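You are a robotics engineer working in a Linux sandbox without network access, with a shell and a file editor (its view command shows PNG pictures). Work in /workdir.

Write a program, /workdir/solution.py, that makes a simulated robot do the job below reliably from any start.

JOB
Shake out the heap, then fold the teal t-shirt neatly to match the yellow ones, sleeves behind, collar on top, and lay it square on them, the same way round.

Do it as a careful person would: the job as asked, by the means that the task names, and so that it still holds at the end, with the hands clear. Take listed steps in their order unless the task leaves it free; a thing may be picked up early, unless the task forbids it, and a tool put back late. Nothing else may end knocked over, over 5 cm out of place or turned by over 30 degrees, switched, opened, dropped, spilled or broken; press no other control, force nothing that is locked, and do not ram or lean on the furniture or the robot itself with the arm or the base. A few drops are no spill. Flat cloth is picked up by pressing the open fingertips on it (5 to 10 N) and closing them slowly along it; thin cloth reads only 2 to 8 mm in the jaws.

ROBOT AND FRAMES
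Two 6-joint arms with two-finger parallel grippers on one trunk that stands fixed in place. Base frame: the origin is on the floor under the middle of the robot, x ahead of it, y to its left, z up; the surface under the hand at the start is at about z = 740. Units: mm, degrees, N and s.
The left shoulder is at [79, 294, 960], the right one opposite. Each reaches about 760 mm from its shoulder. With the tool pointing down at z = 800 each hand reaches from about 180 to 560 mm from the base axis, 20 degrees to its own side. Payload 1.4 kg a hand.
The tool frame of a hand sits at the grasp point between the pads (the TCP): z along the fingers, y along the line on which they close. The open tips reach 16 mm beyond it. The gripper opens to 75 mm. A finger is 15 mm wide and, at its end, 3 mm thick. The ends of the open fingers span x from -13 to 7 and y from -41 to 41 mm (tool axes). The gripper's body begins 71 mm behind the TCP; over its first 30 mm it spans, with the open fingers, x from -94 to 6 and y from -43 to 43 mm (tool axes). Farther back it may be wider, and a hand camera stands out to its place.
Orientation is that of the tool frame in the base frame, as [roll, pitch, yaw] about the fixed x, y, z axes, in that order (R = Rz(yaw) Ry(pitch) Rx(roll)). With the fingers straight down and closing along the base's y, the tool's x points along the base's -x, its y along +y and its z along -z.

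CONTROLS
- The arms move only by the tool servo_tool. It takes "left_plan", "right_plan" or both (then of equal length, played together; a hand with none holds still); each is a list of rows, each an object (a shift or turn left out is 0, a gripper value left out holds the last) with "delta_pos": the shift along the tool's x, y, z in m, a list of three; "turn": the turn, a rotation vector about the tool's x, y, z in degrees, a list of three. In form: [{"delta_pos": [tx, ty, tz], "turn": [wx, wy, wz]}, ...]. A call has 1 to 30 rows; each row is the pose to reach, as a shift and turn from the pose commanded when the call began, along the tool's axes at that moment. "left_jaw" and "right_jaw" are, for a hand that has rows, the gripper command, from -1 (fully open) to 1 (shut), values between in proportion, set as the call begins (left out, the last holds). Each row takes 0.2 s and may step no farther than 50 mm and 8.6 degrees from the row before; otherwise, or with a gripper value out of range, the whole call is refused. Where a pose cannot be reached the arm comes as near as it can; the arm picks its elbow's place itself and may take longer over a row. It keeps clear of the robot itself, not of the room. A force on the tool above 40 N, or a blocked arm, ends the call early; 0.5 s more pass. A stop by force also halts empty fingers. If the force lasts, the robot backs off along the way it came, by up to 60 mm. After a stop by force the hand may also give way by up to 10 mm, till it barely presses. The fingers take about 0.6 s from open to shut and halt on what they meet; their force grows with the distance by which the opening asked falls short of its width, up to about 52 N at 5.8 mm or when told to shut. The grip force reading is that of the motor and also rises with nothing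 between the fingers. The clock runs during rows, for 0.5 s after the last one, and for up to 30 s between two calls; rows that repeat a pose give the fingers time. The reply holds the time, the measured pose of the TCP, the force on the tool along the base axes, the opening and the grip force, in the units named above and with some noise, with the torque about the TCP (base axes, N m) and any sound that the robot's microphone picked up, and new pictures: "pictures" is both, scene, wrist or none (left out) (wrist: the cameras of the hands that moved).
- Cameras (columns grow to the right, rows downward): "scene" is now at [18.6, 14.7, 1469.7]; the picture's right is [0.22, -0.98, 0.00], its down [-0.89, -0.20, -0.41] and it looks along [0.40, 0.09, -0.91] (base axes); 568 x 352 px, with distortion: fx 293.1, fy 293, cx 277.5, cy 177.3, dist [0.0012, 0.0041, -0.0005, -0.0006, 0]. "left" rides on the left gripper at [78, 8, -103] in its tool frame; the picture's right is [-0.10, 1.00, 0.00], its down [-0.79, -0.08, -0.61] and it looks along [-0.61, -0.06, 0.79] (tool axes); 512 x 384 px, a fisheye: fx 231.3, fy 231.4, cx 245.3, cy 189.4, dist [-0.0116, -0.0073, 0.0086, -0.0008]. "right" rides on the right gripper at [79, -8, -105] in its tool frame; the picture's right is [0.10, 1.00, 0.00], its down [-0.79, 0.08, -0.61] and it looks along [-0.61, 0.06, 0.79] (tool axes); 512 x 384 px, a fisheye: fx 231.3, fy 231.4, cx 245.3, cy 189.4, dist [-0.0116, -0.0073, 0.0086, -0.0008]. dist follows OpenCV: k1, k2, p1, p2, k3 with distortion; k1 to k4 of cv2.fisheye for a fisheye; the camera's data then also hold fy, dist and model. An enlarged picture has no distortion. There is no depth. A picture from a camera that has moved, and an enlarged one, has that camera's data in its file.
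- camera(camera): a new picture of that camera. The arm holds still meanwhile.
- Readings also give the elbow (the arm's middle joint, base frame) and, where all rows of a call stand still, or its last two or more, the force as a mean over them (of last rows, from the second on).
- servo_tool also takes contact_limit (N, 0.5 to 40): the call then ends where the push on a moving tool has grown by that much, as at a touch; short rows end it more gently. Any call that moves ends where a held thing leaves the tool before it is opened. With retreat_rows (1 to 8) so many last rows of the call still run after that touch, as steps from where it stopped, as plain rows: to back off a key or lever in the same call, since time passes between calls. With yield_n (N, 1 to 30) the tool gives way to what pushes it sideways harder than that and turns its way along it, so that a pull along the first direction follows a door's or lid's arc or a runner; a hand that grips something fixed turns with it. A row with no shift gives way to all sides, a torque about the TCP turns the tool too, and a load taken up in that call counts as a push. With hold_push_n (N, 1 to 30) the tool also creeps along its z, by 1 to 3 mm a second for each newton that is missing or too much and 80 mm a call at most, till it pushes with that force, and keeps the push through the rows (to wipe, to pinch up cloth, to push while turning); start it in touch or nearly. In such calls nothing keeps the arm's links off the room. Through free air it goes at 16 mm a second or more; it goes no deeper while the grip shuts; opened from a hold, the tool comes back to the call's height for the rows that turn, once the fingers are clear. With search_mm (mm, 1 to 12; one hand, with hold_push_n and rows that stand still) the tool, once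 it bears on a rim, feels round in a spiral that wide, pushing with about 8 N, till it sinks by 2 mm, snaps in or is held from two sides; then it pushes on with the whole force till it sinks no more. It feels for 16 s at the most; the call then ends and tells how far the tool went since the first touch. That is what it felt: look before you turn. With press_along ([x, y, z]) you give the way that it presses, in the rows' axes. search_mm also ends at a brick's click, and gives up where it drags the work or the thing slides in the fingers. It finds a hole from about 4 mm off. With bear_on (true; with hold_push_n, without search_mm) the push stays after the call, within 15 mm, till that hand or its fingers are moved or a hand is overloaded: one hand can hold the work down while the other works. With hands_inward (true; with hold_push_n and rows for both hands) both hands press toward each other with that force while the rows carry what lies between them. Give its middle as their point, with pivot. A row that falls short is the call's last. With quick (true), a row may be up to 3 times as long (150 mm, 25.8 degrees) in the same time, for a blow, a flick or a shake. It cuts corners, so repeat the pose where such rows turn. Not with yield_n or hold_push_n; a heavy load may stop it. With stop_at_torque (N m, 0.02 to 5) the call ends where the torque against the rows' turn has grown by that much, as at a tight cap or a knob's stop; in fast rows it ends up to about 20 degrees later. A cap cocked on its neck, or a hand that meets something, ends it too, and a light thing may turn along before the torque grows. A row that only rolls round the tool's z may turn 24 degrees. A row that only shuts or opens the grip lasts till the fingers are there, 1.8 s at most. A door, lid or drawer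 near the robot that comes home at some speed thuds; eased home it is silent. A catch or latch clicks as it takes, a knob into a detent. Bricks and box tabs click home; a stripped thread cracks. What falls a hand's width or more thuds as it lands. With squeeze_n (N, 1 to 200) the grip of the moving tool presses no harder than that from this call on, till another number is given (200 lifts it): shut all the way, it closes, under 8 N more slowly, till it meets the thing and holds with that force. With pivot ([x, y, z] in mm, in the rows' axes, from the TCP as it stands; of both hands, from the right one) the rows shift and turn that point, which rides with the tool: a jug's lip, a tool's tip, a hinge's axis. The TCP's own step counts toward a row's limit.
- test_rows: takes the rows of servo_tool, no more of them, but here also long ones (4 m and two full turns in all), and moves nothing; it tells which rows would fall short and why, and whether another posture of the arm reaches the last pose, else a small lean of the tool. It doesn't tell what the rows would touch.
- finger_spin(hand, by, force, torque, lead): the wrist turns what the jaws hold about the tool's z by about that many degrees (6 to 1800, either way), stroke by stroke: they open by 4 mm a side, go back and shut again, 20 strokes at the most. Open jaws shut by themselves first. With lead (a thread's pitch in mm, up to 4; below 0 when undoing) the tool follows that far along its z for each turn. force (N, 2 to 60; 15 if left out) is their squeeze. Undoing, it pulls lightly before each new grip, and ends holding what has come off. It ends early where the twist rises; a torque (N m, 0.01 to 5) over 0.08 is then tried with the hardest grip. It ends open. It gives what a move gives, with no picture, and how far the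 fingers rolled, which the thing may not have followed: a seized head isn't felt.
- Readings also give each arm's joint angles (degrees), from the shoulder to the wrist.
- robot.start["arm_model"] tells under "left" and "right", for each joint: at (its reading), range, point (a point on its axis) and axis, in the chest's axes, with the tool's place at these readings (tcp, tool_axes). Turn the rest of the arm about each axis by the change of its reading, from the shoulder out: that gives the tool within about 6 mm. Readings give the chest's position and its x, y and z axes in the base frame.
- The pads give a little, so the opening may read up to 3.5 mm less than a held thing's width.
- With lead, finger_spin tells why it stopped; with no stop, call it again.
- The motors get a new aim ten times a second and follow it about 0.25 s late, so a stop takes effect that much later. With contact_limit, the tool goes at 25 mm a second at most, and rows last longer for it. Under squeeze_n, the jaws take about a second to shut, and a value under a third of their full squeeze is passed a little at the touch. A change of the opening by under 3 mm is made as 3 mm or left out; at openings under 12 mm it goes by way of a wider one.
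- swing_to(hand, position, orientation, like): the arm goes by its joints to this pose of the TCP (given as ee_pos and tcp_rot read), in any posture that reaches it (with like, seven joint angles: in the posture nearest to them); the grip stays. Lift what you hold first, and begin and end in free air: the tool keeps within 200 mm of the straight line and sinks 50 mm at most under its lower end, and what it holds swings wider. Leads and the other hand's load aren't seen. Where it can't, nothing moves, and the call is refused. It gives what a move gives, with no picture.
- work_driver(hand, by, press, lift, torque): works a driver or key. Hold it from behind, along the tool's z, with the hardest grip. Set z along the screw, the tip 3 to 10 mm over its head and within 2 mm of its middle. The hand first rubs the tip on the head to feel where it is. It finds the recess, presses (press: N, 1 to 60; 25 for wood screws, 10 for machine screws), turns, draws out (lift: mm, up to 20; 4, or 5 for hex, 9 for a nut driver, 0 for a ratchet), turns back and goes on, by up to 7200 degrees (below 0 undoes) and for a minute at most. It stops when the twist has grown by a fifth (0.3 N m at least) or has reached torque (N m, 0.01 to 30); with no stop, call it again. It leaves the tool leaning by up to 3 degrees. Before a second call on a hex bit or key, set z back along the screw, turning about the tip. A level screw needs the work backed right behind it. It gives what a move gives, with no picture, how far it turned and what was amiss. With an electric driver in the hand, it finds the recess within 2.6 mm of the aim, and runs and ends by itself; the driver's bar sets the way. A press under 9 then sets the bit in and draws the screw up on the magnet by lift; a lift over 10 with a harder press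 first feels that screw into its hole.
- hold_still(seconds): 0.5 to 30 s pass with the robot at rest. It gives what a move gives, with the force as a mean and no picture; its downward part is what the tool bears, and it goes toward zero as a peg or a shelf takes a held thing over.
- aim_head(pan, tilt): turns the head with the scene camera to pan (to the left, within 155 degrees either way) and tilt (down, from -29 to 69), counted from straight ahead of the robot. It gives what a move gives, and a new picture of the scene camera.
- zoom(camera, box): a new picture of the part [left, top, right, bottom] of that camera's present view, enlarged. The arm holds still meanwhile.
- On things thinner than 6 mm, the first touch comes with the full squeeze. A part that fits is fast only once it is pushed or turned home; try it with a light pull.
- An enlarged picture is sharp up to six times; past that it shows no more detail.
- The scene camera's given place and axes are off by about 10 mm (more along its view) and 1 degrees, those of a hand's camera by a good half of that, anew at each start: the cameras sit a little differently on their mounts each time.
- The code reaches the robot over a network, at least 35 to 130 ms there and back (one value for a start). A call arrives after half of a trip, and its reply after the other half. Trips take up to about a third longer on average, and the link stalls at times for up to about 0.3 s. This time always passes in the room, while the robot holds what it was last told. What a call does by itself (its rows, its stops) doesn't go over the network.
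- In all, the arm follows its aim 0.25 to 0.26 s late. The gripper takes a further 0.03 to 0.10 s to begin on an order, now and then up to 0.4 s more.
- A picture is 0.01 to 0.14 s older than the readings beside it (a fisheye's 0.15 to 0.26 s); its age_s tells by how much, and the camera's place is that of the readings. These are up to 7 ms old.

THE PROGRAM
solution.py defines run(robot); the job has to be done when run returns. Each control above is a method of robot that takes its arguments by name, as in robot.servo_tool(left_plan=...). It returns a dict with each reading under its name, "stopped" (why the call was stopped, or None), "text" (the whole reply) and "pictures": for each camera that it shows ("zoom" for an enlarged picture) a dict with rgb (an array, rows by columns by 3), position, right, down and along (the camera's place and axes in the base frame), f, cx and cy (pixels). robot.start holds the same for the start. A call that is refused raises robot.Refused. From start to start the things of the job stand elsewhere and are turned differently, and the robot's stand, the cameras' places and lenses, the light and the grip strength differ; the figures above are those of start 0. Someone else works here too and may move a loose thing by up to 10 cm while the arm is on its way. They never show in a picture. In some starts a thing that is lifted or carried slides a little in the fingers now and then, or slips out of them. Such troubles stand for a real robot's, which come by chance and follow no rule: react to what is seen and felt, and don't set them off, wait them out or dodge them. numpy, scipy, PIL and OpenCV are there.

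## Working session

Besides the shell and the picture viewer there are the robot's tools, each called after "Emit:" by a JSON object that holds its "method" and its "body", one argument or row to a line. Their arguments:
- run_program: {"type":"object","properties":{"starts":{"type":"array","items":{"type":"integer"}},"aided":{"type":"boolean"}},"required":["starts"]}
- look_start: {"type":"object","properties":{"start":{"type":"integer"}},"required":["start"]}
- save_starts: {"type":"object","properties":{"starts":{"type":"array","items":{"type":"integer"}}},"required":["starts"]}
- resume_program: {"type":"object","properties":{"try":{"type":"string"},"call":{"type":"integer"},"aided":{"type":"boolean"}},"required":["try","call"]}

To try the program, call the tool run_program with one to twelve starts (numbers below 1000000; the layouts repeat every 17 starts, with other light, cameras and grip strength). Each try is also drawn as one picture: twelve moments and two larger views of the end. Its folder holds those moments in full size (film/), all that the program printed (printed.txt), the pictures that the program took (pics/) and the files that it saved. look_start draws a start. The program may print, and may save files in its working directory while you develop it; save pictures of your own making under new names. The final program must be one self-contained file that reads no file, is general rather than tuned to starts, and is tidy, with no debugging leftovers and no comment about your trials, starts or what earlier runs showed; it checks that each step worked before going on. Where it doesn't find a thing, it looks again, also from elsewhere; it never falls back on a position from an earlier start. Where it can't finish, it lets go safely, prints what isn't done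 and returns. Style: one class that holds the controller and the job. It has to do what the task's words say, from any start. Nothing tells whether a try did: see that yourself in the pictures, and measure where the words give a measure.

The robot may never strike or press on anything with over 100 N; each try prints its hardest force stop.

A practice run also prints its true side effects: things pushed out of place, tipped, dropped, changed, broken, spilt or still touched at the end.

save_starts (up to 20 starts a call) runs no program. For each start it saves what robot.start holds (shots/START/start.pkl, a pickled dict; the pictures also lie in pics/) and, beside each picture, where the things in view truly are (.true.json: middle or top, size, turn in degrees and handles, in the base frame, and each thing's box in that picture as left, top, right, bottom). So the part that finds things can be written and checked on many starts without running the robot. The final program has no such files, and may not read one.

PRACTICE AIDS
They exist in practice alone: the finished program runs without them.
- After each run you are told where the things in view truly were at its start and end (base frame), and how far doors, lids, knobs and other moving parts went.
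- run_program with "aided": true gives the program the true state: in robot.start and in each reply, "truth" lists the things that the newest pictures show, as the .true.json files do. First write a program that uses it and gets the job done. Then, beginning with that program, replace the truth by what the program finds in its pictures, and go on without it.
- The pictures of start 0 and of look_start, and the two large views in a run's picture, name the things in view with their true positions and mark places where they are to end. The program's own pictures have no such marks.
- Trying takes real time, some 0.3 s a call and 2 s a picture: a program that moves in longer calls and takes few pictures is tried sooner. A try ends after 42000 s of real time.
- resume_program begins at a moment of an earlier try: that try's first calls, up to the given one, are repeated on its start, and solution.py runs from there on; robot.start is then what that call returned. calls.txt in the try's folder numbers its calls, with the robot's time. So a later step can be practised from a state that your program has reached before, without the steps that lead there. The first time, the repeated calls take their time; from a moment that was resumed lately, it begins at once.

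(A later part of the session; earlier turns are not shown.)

View /workdir/m1.png

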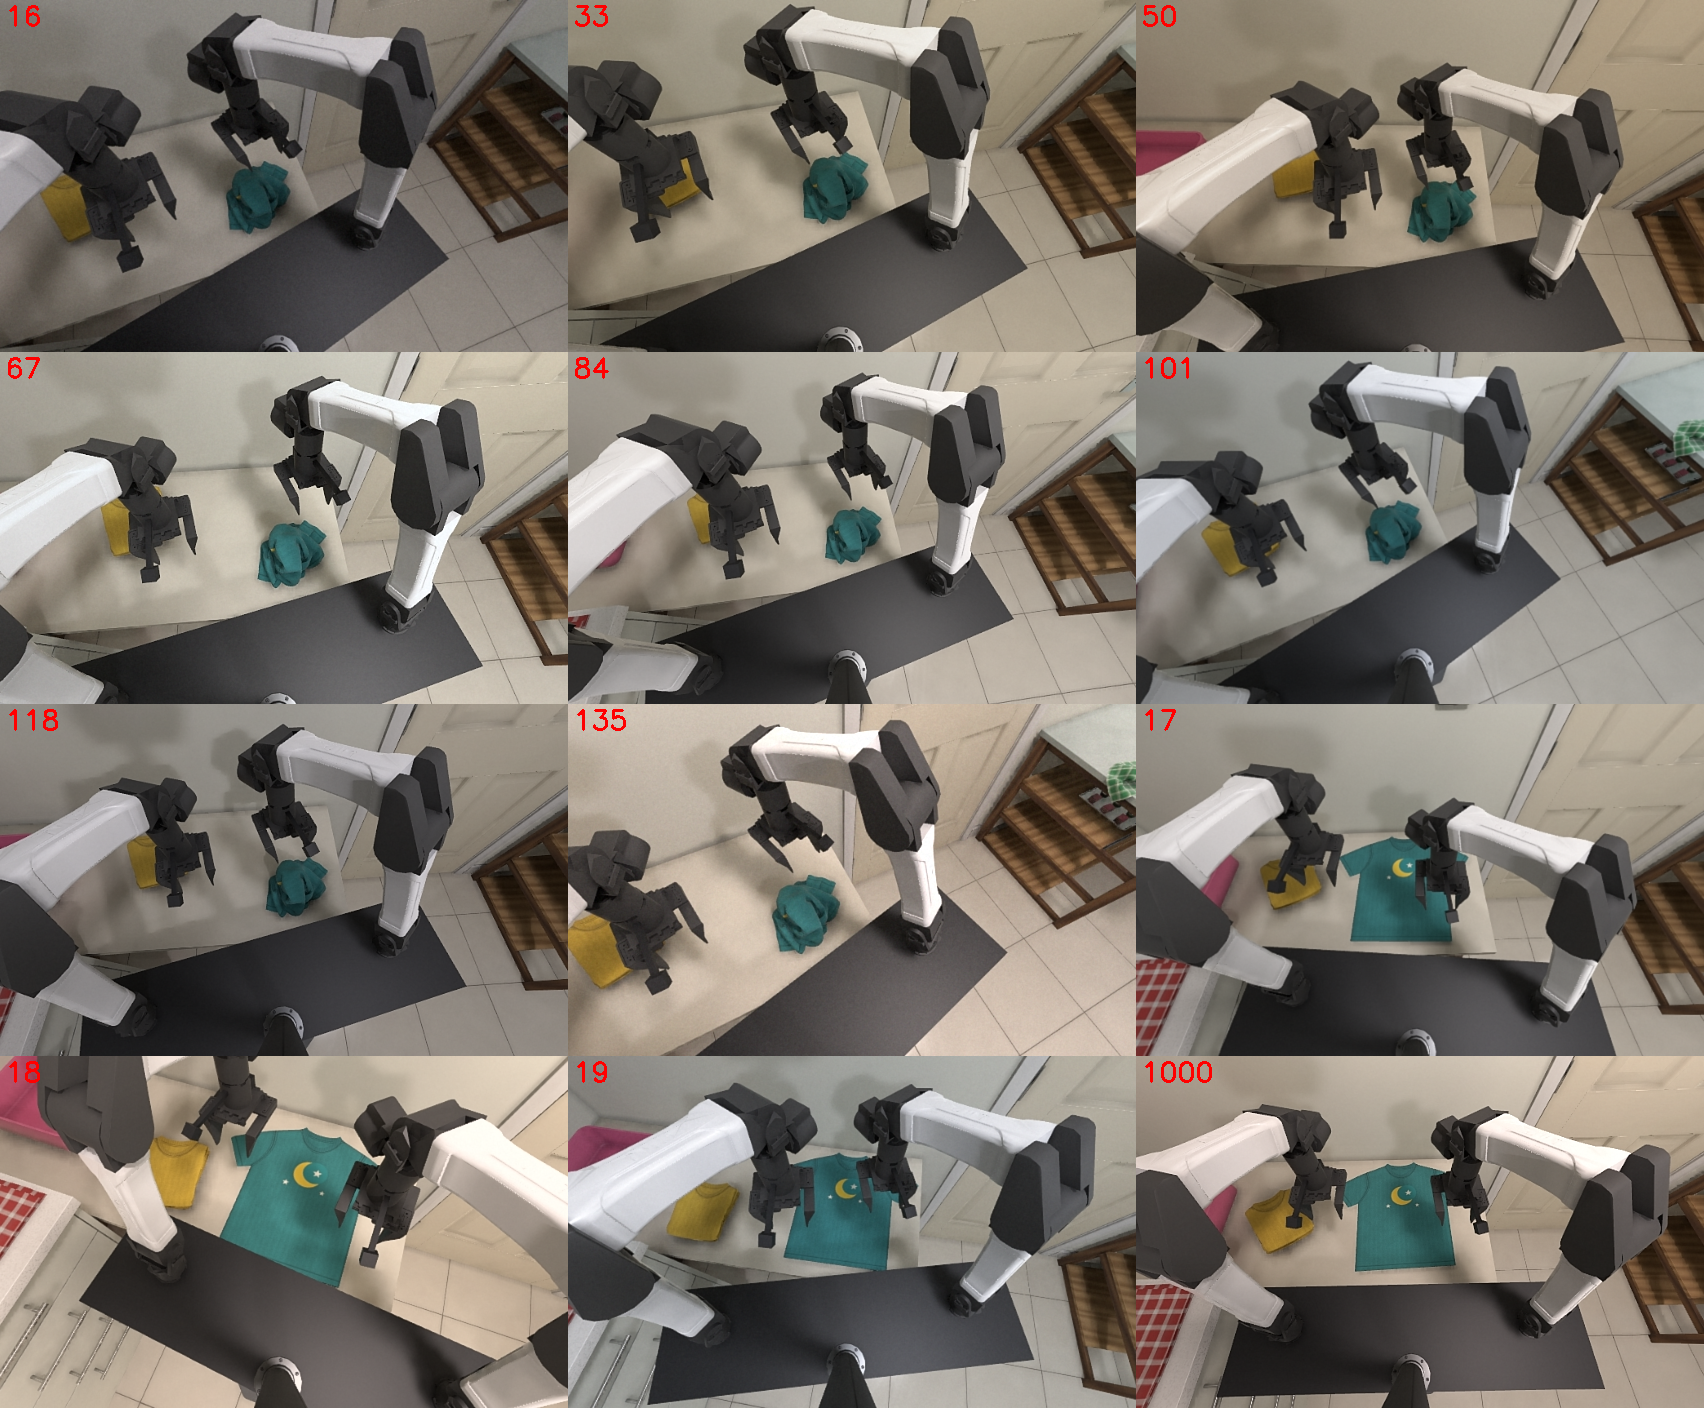

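```bash
mkdir -p /workdir/dev && cd /workdir/dev && cat > kin.py <<'EOF'
import numpy as np, pickle
from scipy.spatial.transform import Rotation as Rot
class Arm:
    def __init__(s, m, chest=(0,0,960.)):
        idx=[i for i in range(7) if np.linalg.norm(m['axis'][i])>0.5]
        s.idx=idx
        s.at=np.radians(np.array(m['at'])[idx]); s.rng=np.radians(np.array(m['range'])[idx])
        s.pt=np.array(m['point'])[idx]+chest; s.ax=np.array(m['axis'])[idx]; s.ax/=np.linalg.norm(s.ax,axis=1)[:,None]
        s.tcp=np.array(m['tcp'])+chest; s.R=np.array(m['tool_axes']).T
    def fk(s,q,full=False):
        R=np.eye(3); t=np.zeros(3); P=[];A=[]
        for i in range(6):
            P.append(R@s.pt[i]+t); A.append(R@s.ax[i])
            Ri=Rot.from_rotvec(s.ax[i]*(q[i]-s.at[i])).as_matrix()
            t=t+R@(s.pt[i]-Ri@s.pt[i]); R=R@Ri
        if full: return R@s.tcp+t,R@s.R,np.array(P),np.array(A)
        return R@s.tcp+t,R@s.R
    def ik(s,p,R,q=None,it=60):
        q=s.at.copy() if q is None else q.copy()
        for _ in range(it):
            p0,R0,P,A=s.fk(q,True)
            e=np.r_[p-p0,200*Rot.from_matrix(R@R0.T).as_rotvec()]
            if np.linalg.norm(e)<0.3: break
            J=np.vstack([np.cross(A,p0-P).T,200*A.T])
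            dq=J.T@np.linalg.solve(J@J.T+100*np.eye(6),e)
            q=np.clip(q+dq*min(1,0.4/np.abs(dq).max()),s.rng[:,0],s.rng[:,1])
        return q,np.linalg.norm(e)
def down(yaw=0,tilt=0,az=0):
    "fingers down, closing line turned by yaw from base y; tips lean by tilt toward azimuth az"
    R=Rot.from_euler('z',yaw,degrees=True).as_matrix()@np.diag([-1,1,-1.])
    a=np.radians(az)
    return Rot.from_rotvec(np.radians(tilt)*np.array([np.sin(a),-np.cos(a),0])).as_matrix()@R
if __name__=='__main__':
    d=pickle.load(open('../shots/1/start.pkl','rb'))
    a=Arm(d['arm_model']['left'])
    p,R,P,A=a.fk(np.radians([0,0,90,0,90,0]),True); print(np.round(P),np.round(A,2),p,np.round(R,2))
    for tilt in (0,20,40,60,90):
        print('tilt',tilt)
        for z in (750,800,850,900,950,1000,1050,1100,1150,1200,1300,1400):
            ok=[x for x in range(100,900,20) if a.ik(np.array([x,300,z]),down(0,tilt,0))[1]<2]
            print(z,(min(ok),max(ok)) if ok else None,end='; ')
        print()
EOF
python3 kin.py
```

```text
[[  60.  300.  919.]
 [  80.  300.  960.]
 [  80.  300. 1224.]
 [ 325.  300. 1284.]
 [ 399.  300. 1323.]
 [ 434.  300. 1284.]] [[ 0.  0. -1.]
 [ 0.  1.  0.]
 [ 0.  1.  0.]
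 [ 0.  1.  0.]
 [ 0. -0.  1.]
 [-1.  0.  0.]] [ 565.29660407  300.00552628 1239.98408993] [[-0.  0.  1.]
 [ 0.  1. -0.]
 [-1.  0. -0.]]
tilt 0
750 (120, 540); 800 (100, 540); 850 (100, 520); 900 (100, 500); 950 (100, 460); 1000 (160, 400); 1050 None; 1100 None; 1150 None; 1200 None; 1300 None; 1400 None; 
tilt 20
750 (200, 620); 800 (160, 620); 850 (100, 620); 900 (100, 600); 950 (100, 580); 1000 (120, 540); 1050 (160, 500); 1100 (260, 420); 1150 None; 1200 None; 1300 None; 1400 None; 
tilt 40
750 (300, 700); 800 (280, 700); 850 (180, 700); 900 (160, 680); 950 (100, 660); 1000 (100, 640); 1050 (120, 620); 1100 (160, 580); 1150 (200, 520); 1200 (300, 420); 1300 None; 1400 None; 
tilt 60
750 (400, 780); 800 (360, 780); 850 (340, 780); 900 (180, 760); 950 (220, 760); 1000 (180, 740); 1050 (100, 720); 1100 (100, 680); 1150 (120, 640); 1200 (140, 580); 1300 (300, 400); 1400 None; 
tilt 90
750 (640, 800); 800 (620, 820); 850 (600, 820); 900 (540, 820); 950 (400, 820); 1000 (300, 820); 1050 (280, 820); 1100 (240, 800); 1150 (180, 780); 1200 (100, 740); 1300 (100, 660); 1400 (160, 500); 
```

```bash
cd /workdir; cat > solution.py <<'EOF'
import numpy as np, time, pickle
def run(robot):
    t=time.time()
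    print(robot.start.get('truth'))
    r=robot.swing_to(hand='left',position=[300,520,1000],orientation=[180,0,200]); print(r['text'],time.time()-t)
    r=robot.swing_to(hand='right',position=[300,-420,1000],orientation=[180,0,160]); print(r['text'],time.time()-t)
    r=robot.aim_head(pan=0,tilt=60); print(r['text'],time.time()-t)
    r=robot.zoom(camera='scene',box=[170,70,400,280]); print(r['text'],time.time()-t)
    print({k:v for k,v in r['pictures']['zoom'].items() if k!='rgb'}, r['pictures']['zoom']['rgb'].shape)
    r=robot.zoom(camera='scene',box=[230,90,330,160]); print(r['text'],time.time()-t)
    r=robot.zoom(camera='scene',box=[40,70,200,220]); print(r['text'],time.time()-t)
    r=robot.hold_still(seconds=3); print(r['text'],time.time()-t)
    print(r.get('truth'))
    print(r.keys())
EOF
```

```text
(no output)
```

Emit:
{"method": "run_program", "body": {
  "starts": [0],
  "aided": true
}}

```text
start 0: the program ran to its end; ended at 8 s after 7 calls; force stops 0; side effects: none; picture: runs/004_start0/film.png
truly, at the start (base frame, mm): teal t-shirt middle [461.0, 77.0, 742.0], its own corners (two of the hem, then the upper outer ends) [[220.0, 230.0, 742.0], [239.0, -102.0, 742.0], [589.0, -169.0, 743.0], [561.0, 335.0, 743.0]], the middle of its top edge [663.0, 88.0, 742.0], 100% lying open; folded yellow t-shirt middle [441.0, 492.0, 771.0], turned -57.0 degrees; folded yellow t-shirt middle [448.0, 497.0, 750.0], turned -60.0 degrees
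truly, at the end (base frame, mm): teal t-shirt middle [461.0, 77.0, 742.0], its own corners (two of the hem, then the upper outer ends) [[220.0, 230.0, 742.0], [239.0, -102.0, 742.0], [589.0, -169.0, 743.0], [561.0, 335.0, 743.0]], the middle of its top edge [663.0, 88.0, 742.0], 100% lying open; folded yellow t-shirt middle [441.0, 492.0, 771.0], turned -57.0 degrees; folded yellow t-shirt middle [448.0, 497.0, 750.0], turned -60.0 degrees; washing basket middle [390.0, 876.0, 782.0], turned -85.0 degrees
 pan, tilt: [0.0, 60.0] 5.3756513595581055
1.67 times; it has an f, cx and cy of its own 5.918017864227295
{'position': array([  28.1,    0. , 1476.4]), 'right': array([ 1.e-04, -1.e+00,  0.e+00]), 'down': array([-8.662e-01, -1.000e-04, -4.997e-01]), 'along': array([ 4.997e-01,  1.000e-04, -8.662e-01]), 'f': 489.8, 'cx': 271.2, 'cy': 179.2, 'age_s': 0.034} (351, 568, 3)
5.01 times; it has an f, cx and cy of its own 6.3305041790008545
2.34 times; it has an f, cx and cy of its own 6.84911036491394
time: 8.4
left_ee_pos: [296.2, 520.2, 1001.7]
left_tcp_rot: [179.3, 0.0, -159.1]
left_ft_force: [-6.5, -6.0, -4.6]
left_mean force: [-6.76, -5.13, -4.34]
left_moment: [0.08, 0.0, 0.04]
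left_width: 75.0
left_grasp_force: 0.2
left_joint angles: [-40.1, 20.7, 0.0, 75.1, 84.0, 90.6, -19.2]
left_elbow: [147.1, 373.0, 1206.9]
right_ee_pos: [303.8, -423.5, 997.8]
right_tcp_rot: [-179.6, 0.1, 159.5]
right_ft_force: [4.7, -2.3, 2.1]
right_mean force: [4.91, -2.12, 2.06]
right_moment: [-0.11, 0.0, -0.09]
right_width: 75.0
right_grasp_force: 0.1
right_joint angles: [-25.8, 9.8, 0.0, 89.9, 80.2, 90.4, -5.2]
right_elbow: [117.9, -328.0, 1220.1]
chest position: [0.2, 0.1, 960.0]
chest axes: [[1.0, 0.0, 0.0], [0.0, 1.0, 0.0], [0.0, 0.0, 1.0]]
head pan, tilt: [0.0, 60.0] 10.976422309875488
[{'name': 'teal t-shirt', 'centre': [461.0, 77.0, 742.0], 'corners': [[239.0, -102.0, 742.0], [589.0, -169.0, 743.0], [561.0, 335.0, 743.0], [220.0, 230.0, 742.0]], 'top_z': 748.0, 'own_corners': [[220.0, 230.0, 742.0], [239.0, -102.0, 742.0], [589.0, -169.0, 743.0], [561.0, 335.0, 743.0]], 'lies_open': 1.0, 'neck': [663.0, 88.0, 742.0]}, {'name': 'folded yellow t-shirt', 'centre': [441.0, 492.0, 771.0], 'size': [189.0, 229.0, 21.0], 'yaw': -57.0, 'tilt': 0, 'foot_top_z': [761.0, 782.0]}, {'name': 'folded yellow t-shirt', 'centre': [448.0, 497.0, 750.0], 'size': [189.0, 229.0, 21.0], 'yaw': -60.0, 'tilt': 0, 'foot_top_z': [738.0, 762.0]}, {'name': 'washing basket', 'centre': [390.0, 876.0, 782.0], 'size': [310.0, 240.0, 85.0], 'yaw': -85.0, 'tilt': 0, 'foot_top_z': [740.0, 825.0]}]
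dict_keys(['stopped', 'text', 'time', 'left_ee_pos', 'left_tcp_rot', 'left_ft_force', 'left_mean force', 'left_moment', 'left_width', 'left_grasp_force', 'left_joint angles', 'left_elbow', 'right_ee_pos', 'right_tcp_rot', 'right_ft_force', 'right_mean force', 'right_moment', 'right_width', 'right_grasp_force', 'right_joint angles', 'right_elbow', 'chest position', 'chest axes', 'head pan, tilt', 'truth', 'pictures'])
```

```bash
cd /workdir; ls -R runs/004_start0; cat runs/004_start0/calls.txt; grep -a "head pan" runs/004_start0/printed.txt
```

```text
runs/004_start0:
calls.txt
film
film.png
pics
printed.txt
solution.py

runs/004_start0/film:
00_0s.png
01_0s.png
02_0s.png
03_4s.png
04_4s.png
05_4s.png
06_4s.png
07_4s.png
08_4s.png
09_8s.png
10_8s.png
11_8s.png

runs/004_start0/pics:
000_left.json
000_left.png
000_right.json
000_right.png
000_scene.json
000_scene.png
003_scene.json
003_scene.png
004_zoom.json
004_zoom.png
005_zoom.json
005_zoom.png
006_zoom.json
006_zoom.png
1 1.4 s swing_to
2 3.1 s swing_to
3 4.4 s aim_head
4 4.5 s zoom
5 4.6 s zoom
6 4.8 s zoom
7 8.4 s hold_still
head pan, tilt: [12.8, 65.6] 1.4855225086212158
head pan, tilt: [12.8, 65.6] 3.5376548767089844
head pan, tilt: [0.0, 60.0] 5.3756513595581055
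head pan, tilt: [0.0, 60.0] 10.976422309875488
dict_keys(['stopped', 'text', 'time', 'left_ee_pos', 'left_tcp_rot', 'left_ft_force', 'left_mean force', 'left_moment', 'left_width', 'left_grasp_force', 'left_joint angles', 'left_elbow', 'right_ee_pos', 'right_tcp_rot', 'right_ft_force', 'right_mean force', 'right_moment', 'right_width', 'right_grasp_force', 'right_joint angles', 'right_elbow', 'chest position', 'chest axes', 'head pan, tilt', 'truth', 'pictures'])
```

View /workdir/runs/004_start0/film.png

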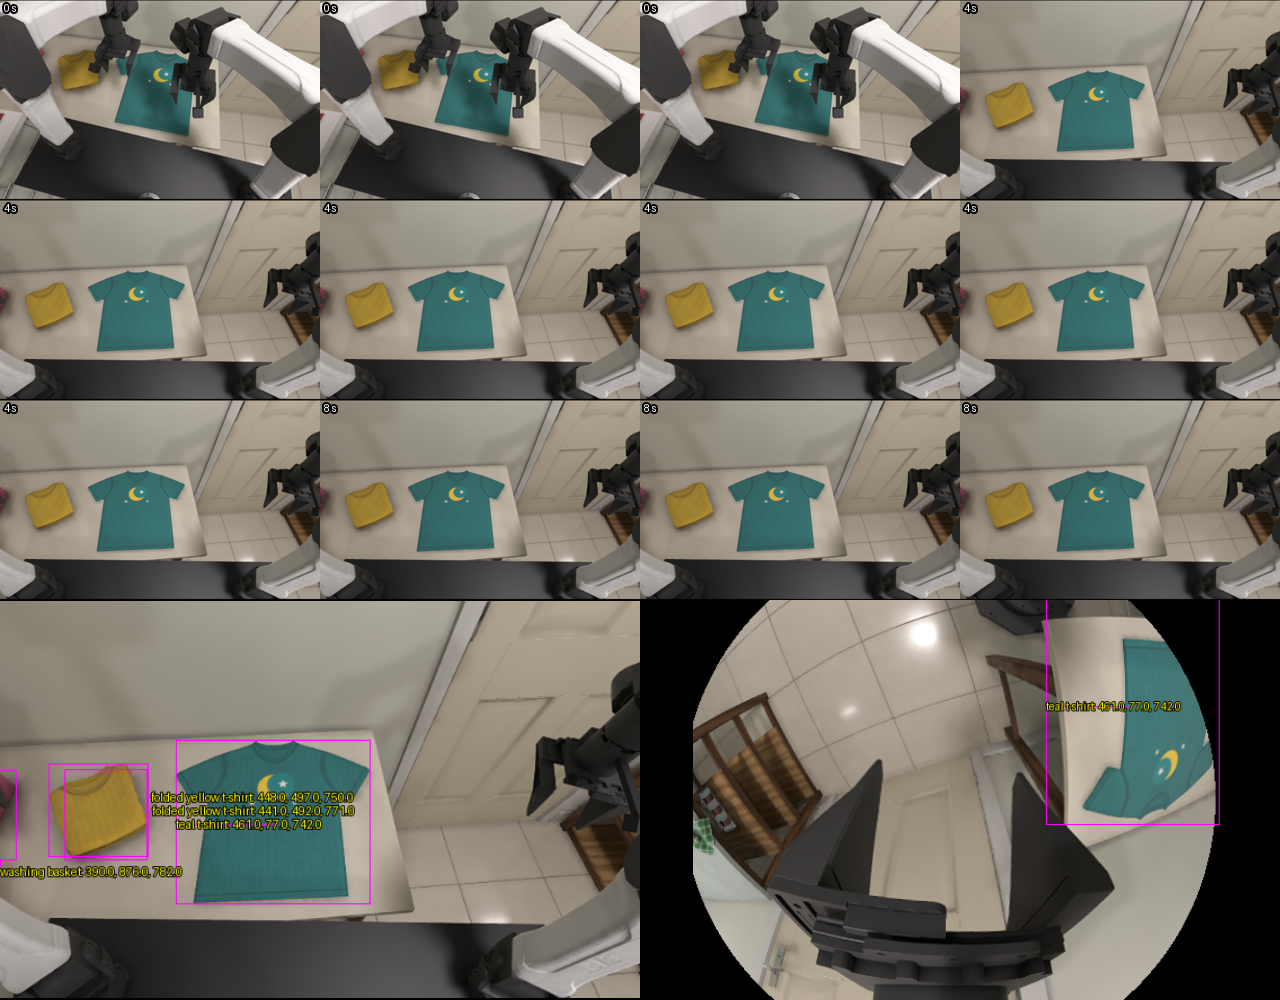

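```bash
cd /workdir; python3 -c "
import cv2, numpy as np
ims=[cv2.imread(f'runs/004_start0/pics/{n}.png') for n in ['003_scene','004_zoom','005_zoom','006_zoom']]
ims=[cv2.resize(i,(852,528)) for i in ims]
cv2.imwrite('m1.png',np.vstack([np.hstack(ims[i:i+2]) for i in range(0,4,2)]))
"; cat runs/004_start0/pics/004_zoom.json; head -c 3000 runs/004_start0/printed.txt
```

```text
{"position": [28.1, 0.0, 1476.4], "right": [0.0001, -1.0, 0.0], "down": [-0.8662, -0.0001, -0.4997], "along": [0.4997, 0.0001, -0.8662], "f": 489.8, "cx": 271.2, "cy": 179.2, "age_s": 0.034}[{'name': 'teal t-shirt', 'centre': [461.0, 77.0, 742.0], 'corners': [[239.0, -102.0, 742.0], [589.0, -169.0, 743.0], [561.0, 335.0, 743.0], [220.0, 230.0, 742.0]], 'top_z': 748.0, 'own_corners': [[220.0, 230.0, 742.0], [239.0, -102.0, 742.0], [589.0, -169.0, 743.0], [561.0, 335.0, 743.0]], 'lies_open': 1.0, 'neck': [663.0, 88.0, 742.0]}, {'name': 'folded yellow t-shirt', 'centre': [441.0, 492.0, 771.0], 'size': [189.0, 229.0, 21.0], 'yaw': -57.0, 'tilt': 0, 'foot_top_z': [761.0, 782.0]}, {'name': 'folded yellow t-shirt', 'centre': [448.0, 497.0, 750.0], 'size': [189.0, 229.0, 21.0], 'yaw': -60.0, 'tilt': 0, 'foot_top_z': [738.0, 762.0]}]
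time: 1.4
left_ee_pos: [297.8, 521.0, 1002.4]
left_tcp_rot: [179.1, 0.7, -157.8]
left_ft_force: [-7.3, -5.6, -4.2]
left_moment: [0.04, -0.05, 0.11]
left_width: 75.0
left_grasp_force: 0.1
left_joint angles: [-40.1, 20.5, 0.0, 75.1, 83.4, 90.6, -18.0]
left_elbow: [146.1, 372.8, 1207.0]
right_ee_pos: [268.7, -44.3, 987.5]
right_tcp_rot: [-179.6, 0.4, -179.2]
right_ft_force: [-0.4, -0.7, -0.1]
right_moment: [-0.02, 0.01, 0.0]
right_width: 75.0
right_grasp_force: 0.1
right_joint angles: [45.7, 19.6, 0.0, 79.8, 80.6, 90.6, 44.9]
right_elbow: [136.1, -221.9, 1208.9]
chest position: [0.2, 0.1, 960.0]
chest axes: [[1.0, 0.0001, 0.0], [-0.0001, 1.0, 0.0], [0.0, 0.0, 1.0]]
head pan, tilt: [12.8, 65.6] 1.4855225086212158
time: 3.1
left_ee_pos: [296.2, 520.1, 1001.7]
left_tcp_rot: [179.3, 0.0, -159.1]
left_ft_force: [-6.6, -4.8, -3.8]
left_moment: [0.1, 0.02, 0.07]
left_width: 75.0
left_grasp_force: 0.1
left_joint angles: [-40.1, 20.7, 0.0, 75.1, 84.0, 90.6, -19.2]
left_elbow: [147.1, 373.0, 1206.9]
right_ee_pos: [303.9, -423.3, 997.8]
right_tcp_rot: [-179.3, 0.2, 158.3]
right_ft_force: [4.4, -2.2, 2.4]
right_moment: [-0.08, 0.02, -0.05]
right_width: 75.0
right_grasp_force: 0.0
right_joint angles: [-25.7, 9.8, 0.0, 89.9, 80.1, 90.7, -4.1]
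right_elbow: [117.9, -328.0, 1220.1]
chest position: [0.2, 0.1, 960.0]
chest axes: [[1.0, -0.0001, 0.0], [0.0001, 1.0, 0.0], [0.0, 0.0, 1.0]]
head pan, tilt: [12.8, 65.6] 3.5376548767089844
time: 4.4
left_ee_pos: [296.2, 520.2, 1001.7]
left_tcp_rot: [179.3, 0.0, -159.1]
left_ft_force: [-7.1, -5.0, -4.6]
left_moment: [0.07, 0.0, 0.03]
left_width: 75.0
left_grasp_force: 0.0
left_joint angles: [-40.1, 20.7, 0.0, 75.1, 84.0, 90.6, -19.2]
left_elbow: [147.1, 373.0, 1206.9]
right_ee_pos: [303.8, -423.5, 997.8]
right_tcp_rot: [-179.6, 0.1, 159.5]
right_ft_force: [4.2, -2.0, 2.0]
right_moment: [-0.07, 0.0, -0.04]
right_width: 75.0
right_grasp_force: 0.0
right_joint angles: [-25.8, 9.8, 0.0, 89.9, 80.2, 90.4, -5.2]
right_elbow: [117.9, -328.0, 1220.1]
chest position: [0.2, 0.1, 960.0]
chest axes: [[1.0, 0.0, 0.0], [0.0, 1.0, 0.0], [0.0, 0.0, 1.0]]
head pan, tilt: [0.0, 60.0] 5.3756513595581055
1.67 times; it has an f, cx and cy of its own 5.918017864227295
{'position': array([  28.1,    0. , 1476.4]), 'right': array([ 1.e-04, -1.e+00,  0.e+00]), 'down': array([-8.662e-01, -1.000e-04, -4.997e-01]), '
```

View /workdir/m1.png

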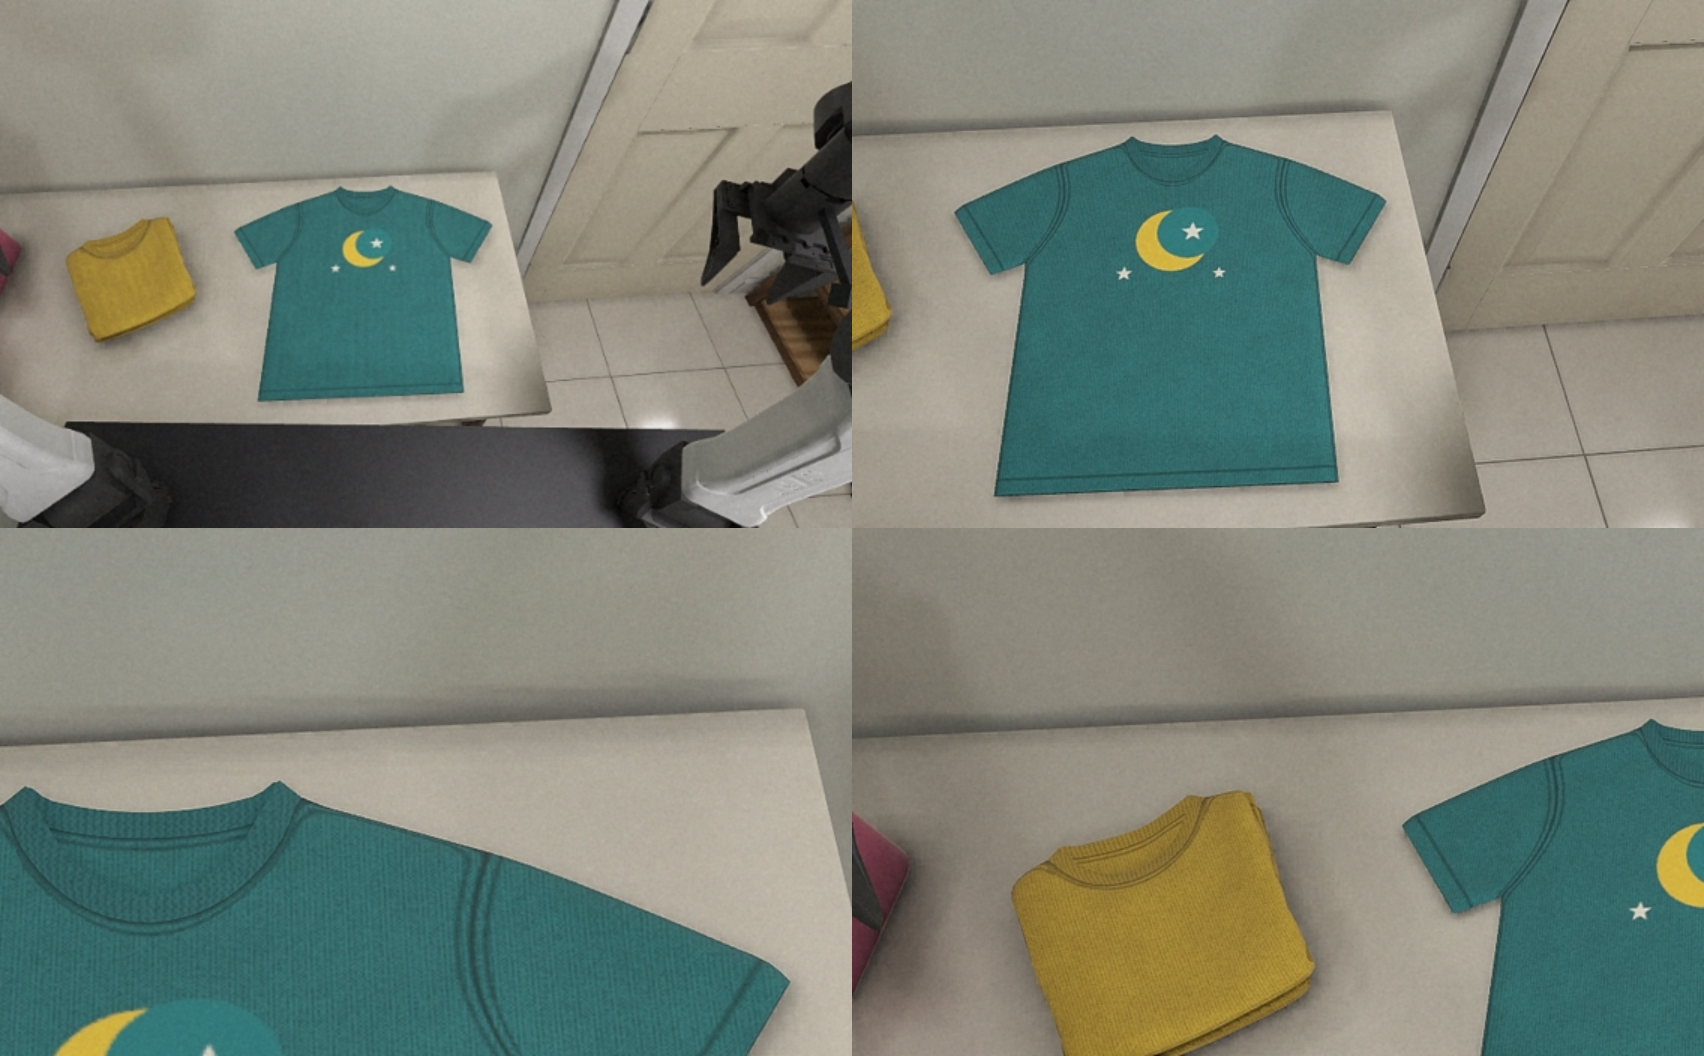

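```bash
cd /workdir/dev && cat > lib0.py <<'EOF'
import numpy as np, time, cv2
from scipy.spatial.transform import Rotation as Rot, Slerp
HANDS=('left','right')
def down(yaw=0,tilt=0,az=0):
    R=Rot.from_euler('z',yaw,degrees=True).as_matrix()@np.diag([-1,1,-1.])
    a=np.radians(az)
    return Rot.from_rotvec(np.radians(tilt)*np.array([np.sin(a),-np.cos(a),0])).as_matrix()@R
class C:
    def __init__(s,robot):
        s.robot=robot; s.r=robot.start; s.t0=time.time()
        s.cmd={h:s.pose(h) for h in HANDS}
    def pose(s,h):
        return np.array(s.r[h+'_ee_pos'],float),Rot.from_euler('xyz',s.r[h+'_tcp_rot'],degrees=True).as_matrix()
    def log(s,tag,hs=HANDS):
        o='%s t=%.1f real=%.0f stop=%s'%(tag,s.r['time'],time.time()-s.t0,s.r['stopped'])
        for h in hs:
            p,R=s.pose(h)
            o+='\n   %s p=%s d=%s dr=%s F=%s w=%.1f g=%.1f'%(h[0],np.round(p,1),np.round(p-s.cmd[h][0],1),np.round(Rot.from_matrix(R@s.cmd[h][1].T).as_rotvec(degrees=True),1),s.r[h+'_ft_force'],s.r[h+'_width'],s.r[h+'_grasp_force'])
        ex=[l for l in s.r['text'].split('\n') if not l.startswith(('time','left_','right_','chest','head'))]
        print(o,ex if ex else '')
    def swing(s,h,p,R):
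        s.r=s.robot.swing_to(hand=h,position=[float(x) for x in p],orientation=Rot.from_matrix(R).as_euler('xyz',degrees=True).tolist())
        s.cmd[h]=(np.array(p,float),R)
    def rows(s,h,poses):
        p0,R0=s.cmd[h]
        return [dict(delta_pos=(R0.T@(p-p0)/1000).tolist(),turn=Rot.from_matrix(R0.T@R).as_rotvec(degrees=True).tolist()) for p,R in poses]
    def play(s,paths,jaw=None,**kw):
        n=len(next(iter(paths.values())))
        for i in range(0,n,30):
            a=dict(kw)
            for h,ps in paths.items():
                a[h+'_plan']=s.rows(h,ps[i:i+30])
                if jaw is not None: a[h+'_jaw']=jaw[h] if isinstance(jaw,dict) else jaw
            s.r=s.robot.servo_tool(**a)
            for h,ps in paths.items(): s.cmd[h]=ps[i:i+30][-1]
            if s.r['stopped']: break
        return s.r
    def go(s,way,step=35,turn=7,hold=0,**kw):
        "way: hand -> list of (p,R) waypoints (R None keeps)"
        way={h:(w if isinstance(w,list) else [w]) for h,w in way.items()}
        paths={h:[] for h in way}; cur={h:s.cmd[h] for h in way}
        for k in range(len(next(iter(way.values())))):
            nxt={h:(np.array(w[k][0],float),cur[h][1] if w[k][1] is None else w[k][1]) for h,w in way.items()}
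            rv={h:Rot.from_matrix(nxt[h][1]@cur[h][1].T).as_rotvec() for h in way}
            n=max(1,int(np.ceil(max(max(np.linalg.norm(nxt[h][0]-cur[h][0])/step,np.degrees(np.linalg.norm(rv[h]))/turn) for h in way))))
            for h in way:
                for i in range(1,n+1):
                    paths[h].append((cur[h][0]+(nxt[h][0]-cur[h][0])*i/n,Rot.from_rotvec(rv[h]*i/n).as_matrix()@cur[h][1]))
            cur=nxt
        for h in way: paths[h]+=[cur[h]]*hold
        return s.play(paths,**kw)
    def stay(s,hs,n=1,**kw):
        return s.play({h:[s.cmd[h]]*n for h in hs},**kw)
    def sync(s,hs):
        for h in hs: s.cmd[h]=(s.pose(h)[0],s.cmd[h][1])
    def truth(s):
        return s.r.get('truth')
EOF
cat > e1.py <<'EOF'
def run(robot):
    c=C(robot)
    c.swing('left',[300,520,1000],down(20))
    c.r=robot.aim_head(pan=0,tilt=62)
    h='right'
    c.go({h:([300,-30,800],down(0))},jaw=0.0,hold=2); c.log('above',[h])
    c.go({h:([300,-30,770],down(0))},hold=2,pictures='both'); c.log('above',[h])
    for z in (762,758,754,750,746,742):
        c.go({h:([300,-30,z],None)},hold=2); c.log('z%d'%z,[h]); print(c.r['right_mean force'])
    c.go({h:([300,-30,775],down(0))},hold=2); c.log('above',[h])
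    c.go({h:([300,-30,735],None)},step=5,contact_limit=6); c.log('touch',[h])
    c.sync([h])
    c.stay([h],5,hold_push_n=7,pictures='both'); c.log('push',[h])
    c.stay([h],5,hold_push_n=7,jaw=1,pictures='both'); c.log('close',[h])
    p=c.cmd[h][0]
    c.go({h:(p+[0,0,50],None)},pictures='both',hold=2); c.log('lift',[h])
    c.go({h:(p+[0,0,150],None)},pictures='both',hold=2); c.log('lift',[h])
    c.go({h:(p+[0,-100,20],None)},pictures='both',hold=2); c.log('lift',[h])
    c.stay([h],3,jaw=0,pictures='both'); c.log('open',[h])
    c.go({h:([300,-400,950],None)},pictures='both',hold=2); c.log('lift',[h])
EOF
cat lib0.py e1.py > ../solution.py
```

```text
(no output)
```

Emit:
{"method": "run_program", "body": {
  "starts": [0],
  "aided": true
}}

```text
start 0: the program ran to its end; ended at 31 s after 19 calls; force stops 0; side effects: none; picture: runs/005_start0/film.png
truly, at the start (base frame, mm): teal t-shirt middle [461.0, 77.0, 742.0], its own corners (two of the hem, then the upper outer ends) [[220.0, 230.0, 742.0], [239.0, -102.0, 742.0], [589.0, -169.0, 743.0], [561.0, 335.0, 743.0]], the middle of its top edge [663.0, 88.0, 742.0], 100% lying open; folded yellow t-shirt middle [441.0, 492.0, 771.0], turned -57.0 degrees; folded yellow t-shirt middle [448.0, 497.0, 750.0], turned -60.0 degrees
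truly, at the end (base frame, mm): teal t-shirt middle [415.0, 14.0, 744.0], its own corners (two of the hem, then the upper outer ends) [[158.0, 94.0, 728.0], [235.0, -155.0, 742.0], [523.0, -176.0, 741.0], [461.0, 279.0, 742.0]], the middle of its top edge [616.0, 61.0, 742.0], 93% lying open; folded yellow t-shirt middle [441.0, 492.0, 771.0], turned -57.0 degrees; folded yellow t-shirt middle [448.0, 497.0, 750.0], turned -60.0 degrees; washing basket middle [390.0, 876.0, 782.0], turned -85.0 degrees
 d=[ 3.6  3.4 13.9] dr=[ 0.9 -1.1 -0.3] F=[-2.6, -1.6, 6.9] w=37.0 g=0.0 ["right joints allow a turn about the tool's z of: [70.0, -170.0]"]
[-1.97, -1.66, 6.81]
z742 t=14.3 real=55 stop=None
   r p=[303.3 -26.4 759.2] d=[ 3.3  3.6 17.2] dr=[ 1.  -0.9 -0.2] F=[-4.4, -4.0, 9.5] w=37.0 g=0.2 ["right joints allow a turn about the tool's z of: [70.0, -170.0]"]
[-3.57, -3.69, 8.5]
above t=15.5 real=65 stop=None
   r p=[295.4 -33.8 763.9] d=[ -4.6  -3.8 -11.1] dr=[-0.9  1.1 -0.2] F=[1.9, 0.4, -3.2] w=37.0 g=0.0 ["right joints allow a turn about the tool's z of: [70.0, -170.0]"]
touch t=17.6 real=78 stop=stopped in row 7 (right hand): the force on the tool changed by as much as was asked; the commanded pose now lies on the row's line, as far along as the tool got
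   r p=[299.4 -29.6 761. ] d=[-0.6  0.4 26. ] dr=[ 0.1  0.1 -0.2] F=[-0.2, -0.1, 2.2] w=37.0 g=0.0 ["right joints allow a turn about the tool's z of: [70.0, -170.0]", "stopped in row 7 (right hand): the force on the tool changed by as much as was asked; the commanded pose now lies on the row's line, as far along as the tool got"]
push t=19.2 real=91 stop=None
   r p=[300.2 -29.7 759.7] d=[ 0.8 -0.1 -1.3] dr=[ 0.2 -0.  -0.3] F=[-2.1, -0.9, 7.2] w=37.0 g=0.1 ["right joints allow a turn about the tool's z of: [70.0, -170.0]"]
close t=21.6 real=111 stop=None
   r p=[301. -26. 759.] d=[ 1.6  3.6 -2. ] dr=[ 1.2 -0.2 -0.3] F=[-1.1, -0.6, 9.6] w=3.0 g=52.2 ["right joints allow a turn about the tool's z of: [70.0, -170.0]"]
lift t=23.1 real=124 stop=None
   r p=[295.2 -33.  778.2] d=[ -4.2  -3.4 -32.8] dr=[-0.3  1.  -0.2] F=[0.9, 0.9, -2.8] w=3.0 g=51.8 ["right joints allow a turn about the tool's z of: [70.0, -170.0]"]
lift t=24.7 real=139 stop=None
   r p=[298.4 -32.4 881.4] d=[ -1.   -2.8 -29.6] dr=[-0.4  1.  -0.3] F=[0.1, 0.0, -3.0] w=3.0 g=51.6 ["right joints allow a turn about the tool's z of: [70.0, -170.0]"]
lift t=26.8 real=155 stop=None
   r p=[ 300.9 -128.   765.4] d=[  1.5   1.6 -15.6] dr=[ 0.4 -0.1 -0.6] F=[0.4, 0.0, 2.6] w=3.0 g=52.2 ["right joints allow a turn about the tool's z of: [90.0, -160.0]"]
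open t=28.2 real=162 stop=None
   r p=[ 301.9 -127.1  765.2] d=[  2.5   2.5 -15.8] dr=[ 0.6 -0.5 -0.4] F=[0.2, 0.5, 2.1] w=37.0 g=0.0 ["right joints allow a turn about the tool's z of: [90.0, -160.0]"]
lift t=31.3 real=169 stop=None
   r p=[ 297.3 -400.1  921.4] d=[ -2.7  -0.1 -28.6] dr=[-0.3  0.9 -0.5] F=[0.5, 0.3, -3.3] w=37.0 g=0.1 ["right joints allow a turn about the tool's z of: [140.0, -100.0]"]
```

```bash
cd /workdir; cat runs/005_start0/printed.txt | sed 's/\["right joints allow[^"]*"\]//'; ls runs/005_start0/pics
```

```text
above t=5.0 real=5 stop=None
   r p=[302.6 -28.7 803.7] d=[2.6 1.3 3.7] dr=[ 0.2 -0.8 -0.3] F=[-0.2, 0.3, 1.3] w=38.0 g=0.0 
above t=6.2 real=7 stop=None
   r p=[302.2 -28.7 773.4] d=[2.2 1.3 3.4] dr=[ 0.2 -0.7 -0.2] F=[-1.3, 1.4, 1.3] w=38.0 g=0.0 
z762 t=7.5 real=8 stop=None
   r p=[304.  -26.5 770. ] d=[4.  3.5 8. ] dr=[ 0.6 -1.2 -0.2] F=[-0.5, 0.3, 3.9] w=38.0 g=0.0 
[-0.45, 0.52, 2.87]
z758 t=8.7 real=10 stop=None
   r p=[303.7 -26.7 765.5] d=[3.7 3.3 7.5] dr=[ 0.7 -1.2 -0.2] F=[-1.2, 1.1, 3.7] w=38.0 g=0.1 
[-0.41, 0.55, 3.01]
z754 t=10.5 real=20 stop=None
   r p=[303.8 -26.8 761.4] d=[3.8 3.2 7.4] dr=[ 0.7 -1.2 -0.2] F=[-1.7, -0.3, 3.1] w=37.0 g=0.1 
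[-0.57, 0.22, 3.53]
z750 t=11.7 real=31 stop=None
   r p=[303.7 -27.  760.4] d=[ 3.7  3.  10.4] dr=[ 0.8 -1.1 -0.3] F=[-2.0, -1.8, 4.7] w=37.0 g=0.0 
[-2.77, -1.48, 4.55]
z746 t=13.0 real=43 stop=None
   r p=[303.6 -26.6 759.9] d=[ 3.6  3.4 13.9] dr=[ 0.9 -1.1 -0.3] F=[-2.6, -1.6, 6.9] w=37.0 g=0.0 
[-1.97, -1.66, 6.81]
z742 t=14.3 real=55 stop=None
   r p=[303.3 -26.4 759.2] d=[ 3.3  3.6 17.2] dr=[ 1.  -0.9 -0.2] F=[-4.4, -4.0, 9.5] w=37.0 g=0.2 
[-3.57, -3.69, 8.5]
above t=15.5 real=65 stop=None
   r p=[295.4 -33.8 763.9] d=[ -4.6  -3.8 -11.1] dr=[-0.9  1.1 -0.2] F=[1.9, 0.4, -3.2] w=37.0 g=0.0 
touch t=17.6 real=78 stop=stopped in row 7 (right hand): the force on the tool changed by as much as was asked; the commanded pose now lies on the row's line, as far along as the tool got
   r p=[299.4 -29.6 761. ] d=[-0.6  0.4 26. ] dr=[ 0.1  0.1 -0.2] F=[-0.2, -0.1, 2.2] w=37.0 g=0.0 ["right joints allow a turn about the tool's z of: [70.0, -170.0]", "stopped in row 7 (right hand): the force on the tool changed by as much as was asked; the commanded pose now lies on the row's line, as far along as the tool got"]
push t=19.2 real=91 stop=None
   r p=[300.2 -29.7 759.7] d=[ 0.8 -0.1 -1.3] dr=[ 0.2 -0.  -0.3] F=[-2.1, -0.9, 7.2] w=37.0 g=0.1 
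close t=21.6 real=111 stop=None
   r p=[301. -26. 759.] d=[ 1.6  3.6 -2. ] dr=[ 1.2 -0.2 -0.3] F=[-1.1, -0.6, 9.6] w=3.0 g=52.2 
lift t=23.1 real=124 stop=None
   r p=[295.2 -33.  778.2] d=[ -4.2  -3.4 -32.8] dr=[-0.3  1.  -0.2] F=[0.9, 0.9, -2.8] w=3.0 g=51.8 
lift t=24.7 real=139 stop=None
   r p=[298.4 -32.4 881.4] d=[ -1.   -2.8 -29.6] dr=[-0.4  1.  -0.3] F=[0.1, 0.0, -3.0] w=3.0 g=51.6 
lift t=26.8 real=155 stop=None
   r p=[ 300.9 -128.   765.4] d=[  1.5   1.6 -15.6] dr=[ 0.4 -0.1 -0.6] F=[0.4, 0.0, 2.6] w=3.0 g=52.2 
open t=28.2 real=162 stop=None
   r p=[ 301.9 -127.1  765.2] d=[  2.5   2.5 -15.8] dr=[ 0.6 -0.5 -0.4] F=[0.2, 0.5, 2.1] w=37.0 g=0.0 
lift t=31.3 real=169 stop=None
   r p=[ 297.3 -400.1  921.4] d=[ -2.7  -0.1 -28.6] dr=[-0.3  0.9 -0.5] F=[0.5, 0.3, -3.3] w=37.0 g=0.1 
000_left.json
000_left.png
000_right.json
000_right.png
000_scene.json
000_scene.png
002_scene.json
002_scene.png
004_right.json
004_right.png
004_scene.json
004_scene.png
015_right.json
015_right.png
015_scene.json
015_scene.png
016_right.json
016_right.png
016_scene.json
016_scene.png
017_right.json
017_right.png
017_scene.json
017_scene.png
018_right.json
018_right.png
018_scene.json
018_scene.png
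019_right.json
019_right.png
019_scene.json
019_scene.png
020_right.json
020_right.png
020_scene.json
020_scene.png
021_right.json
021_right.png
021_scene.json
021_scene.png
```

View /workdir/runs/005_start0/film.png

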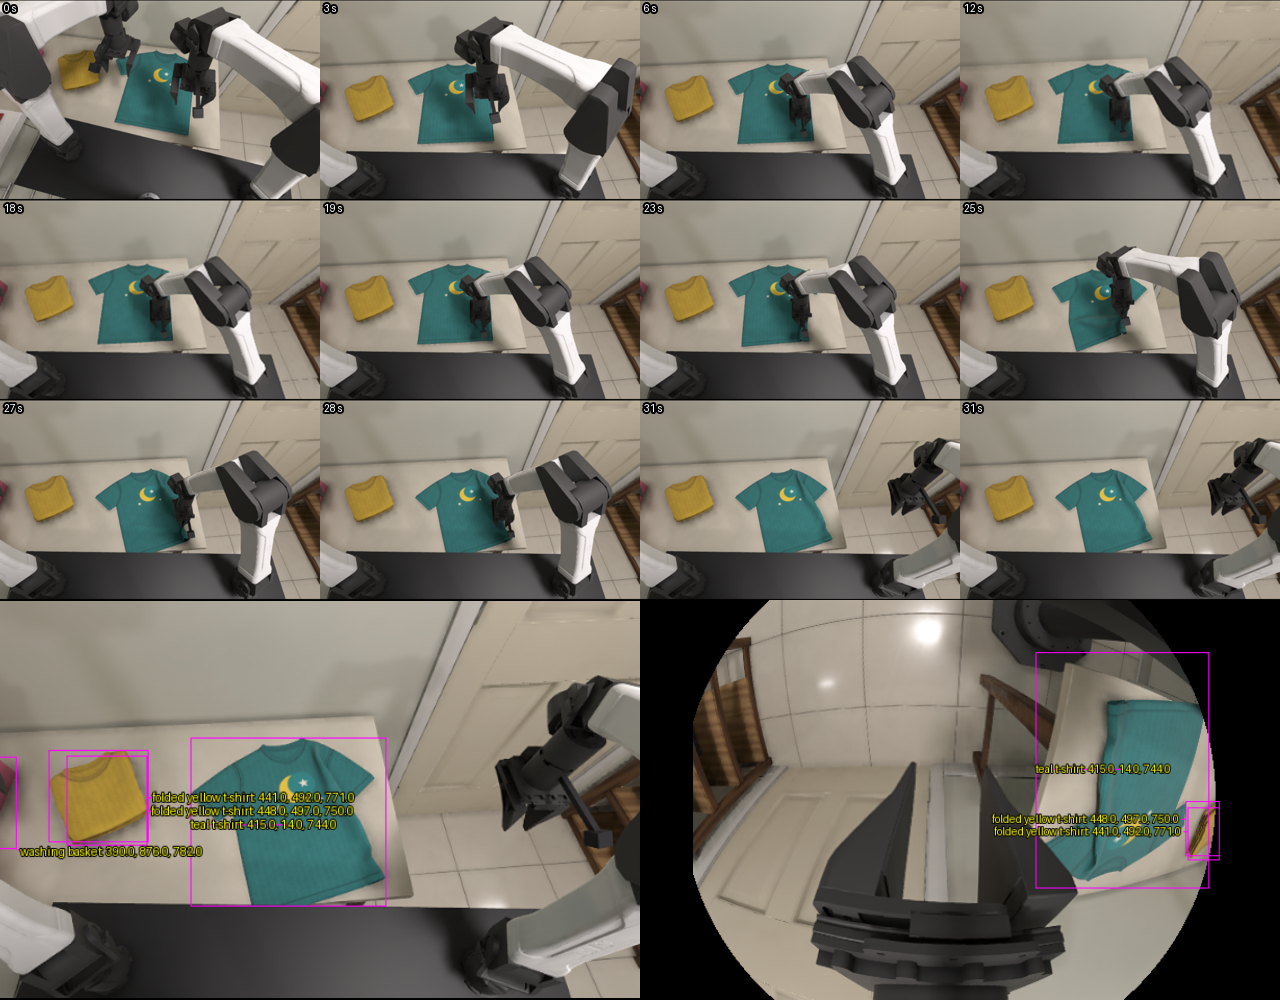

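```bash
cd /workdir; cat > dev/mont.py <<'EOF'
import cv2, numpy as np, sys, glob, os
def mont(files,cols=3,w=568,out='/workdir/m1.png',crop=None):
    ims=[]
    for f in files:
        im=cv2.imread(f) if isinstance(f,str) else f
        if crop: im=im[crop[1]:crop[3],crop[0]:crop[2]]
        im=cv2.resize(im,(w,int(im.shape[0]*w/im.shape[1])),interpolation=cv2.INTER_CUBIC if w>im.shape[1] else cv2.INTER_AREA)
        if isinstance(f,str): cv2.putText(im,os.path.basename(f)[:-4],(4,16),0,0.55,(0,0,255),2)
        ims.append(im)
    rows=[]
    for i in range(0,len(ims),cols):
        r=ims[i:i+cols]; h=max(x.shape[0] for x in r)
        r=[np.pad(x,((0,h-x.shape[0]),(0,0),(0,0))) for x in r]+[np.zeros((h,w,3),np.uint8)]*(cols-len(r))
        rows.append(np.hstack(r))
    cv2.imwrite(out,np.vstack(rows))
if __name__=='__main__':
    mont(sys.argv[3:],int(sys.argv[1]),int(sys.argv[2]))
EOF
python3 dev/mont.py 3 512 runs/005_start0/pics/{015,016,017,018,019,020}_right.png runs/005_start0/pics/{018,019,021}_scene.png
```

```text
(no output)
```

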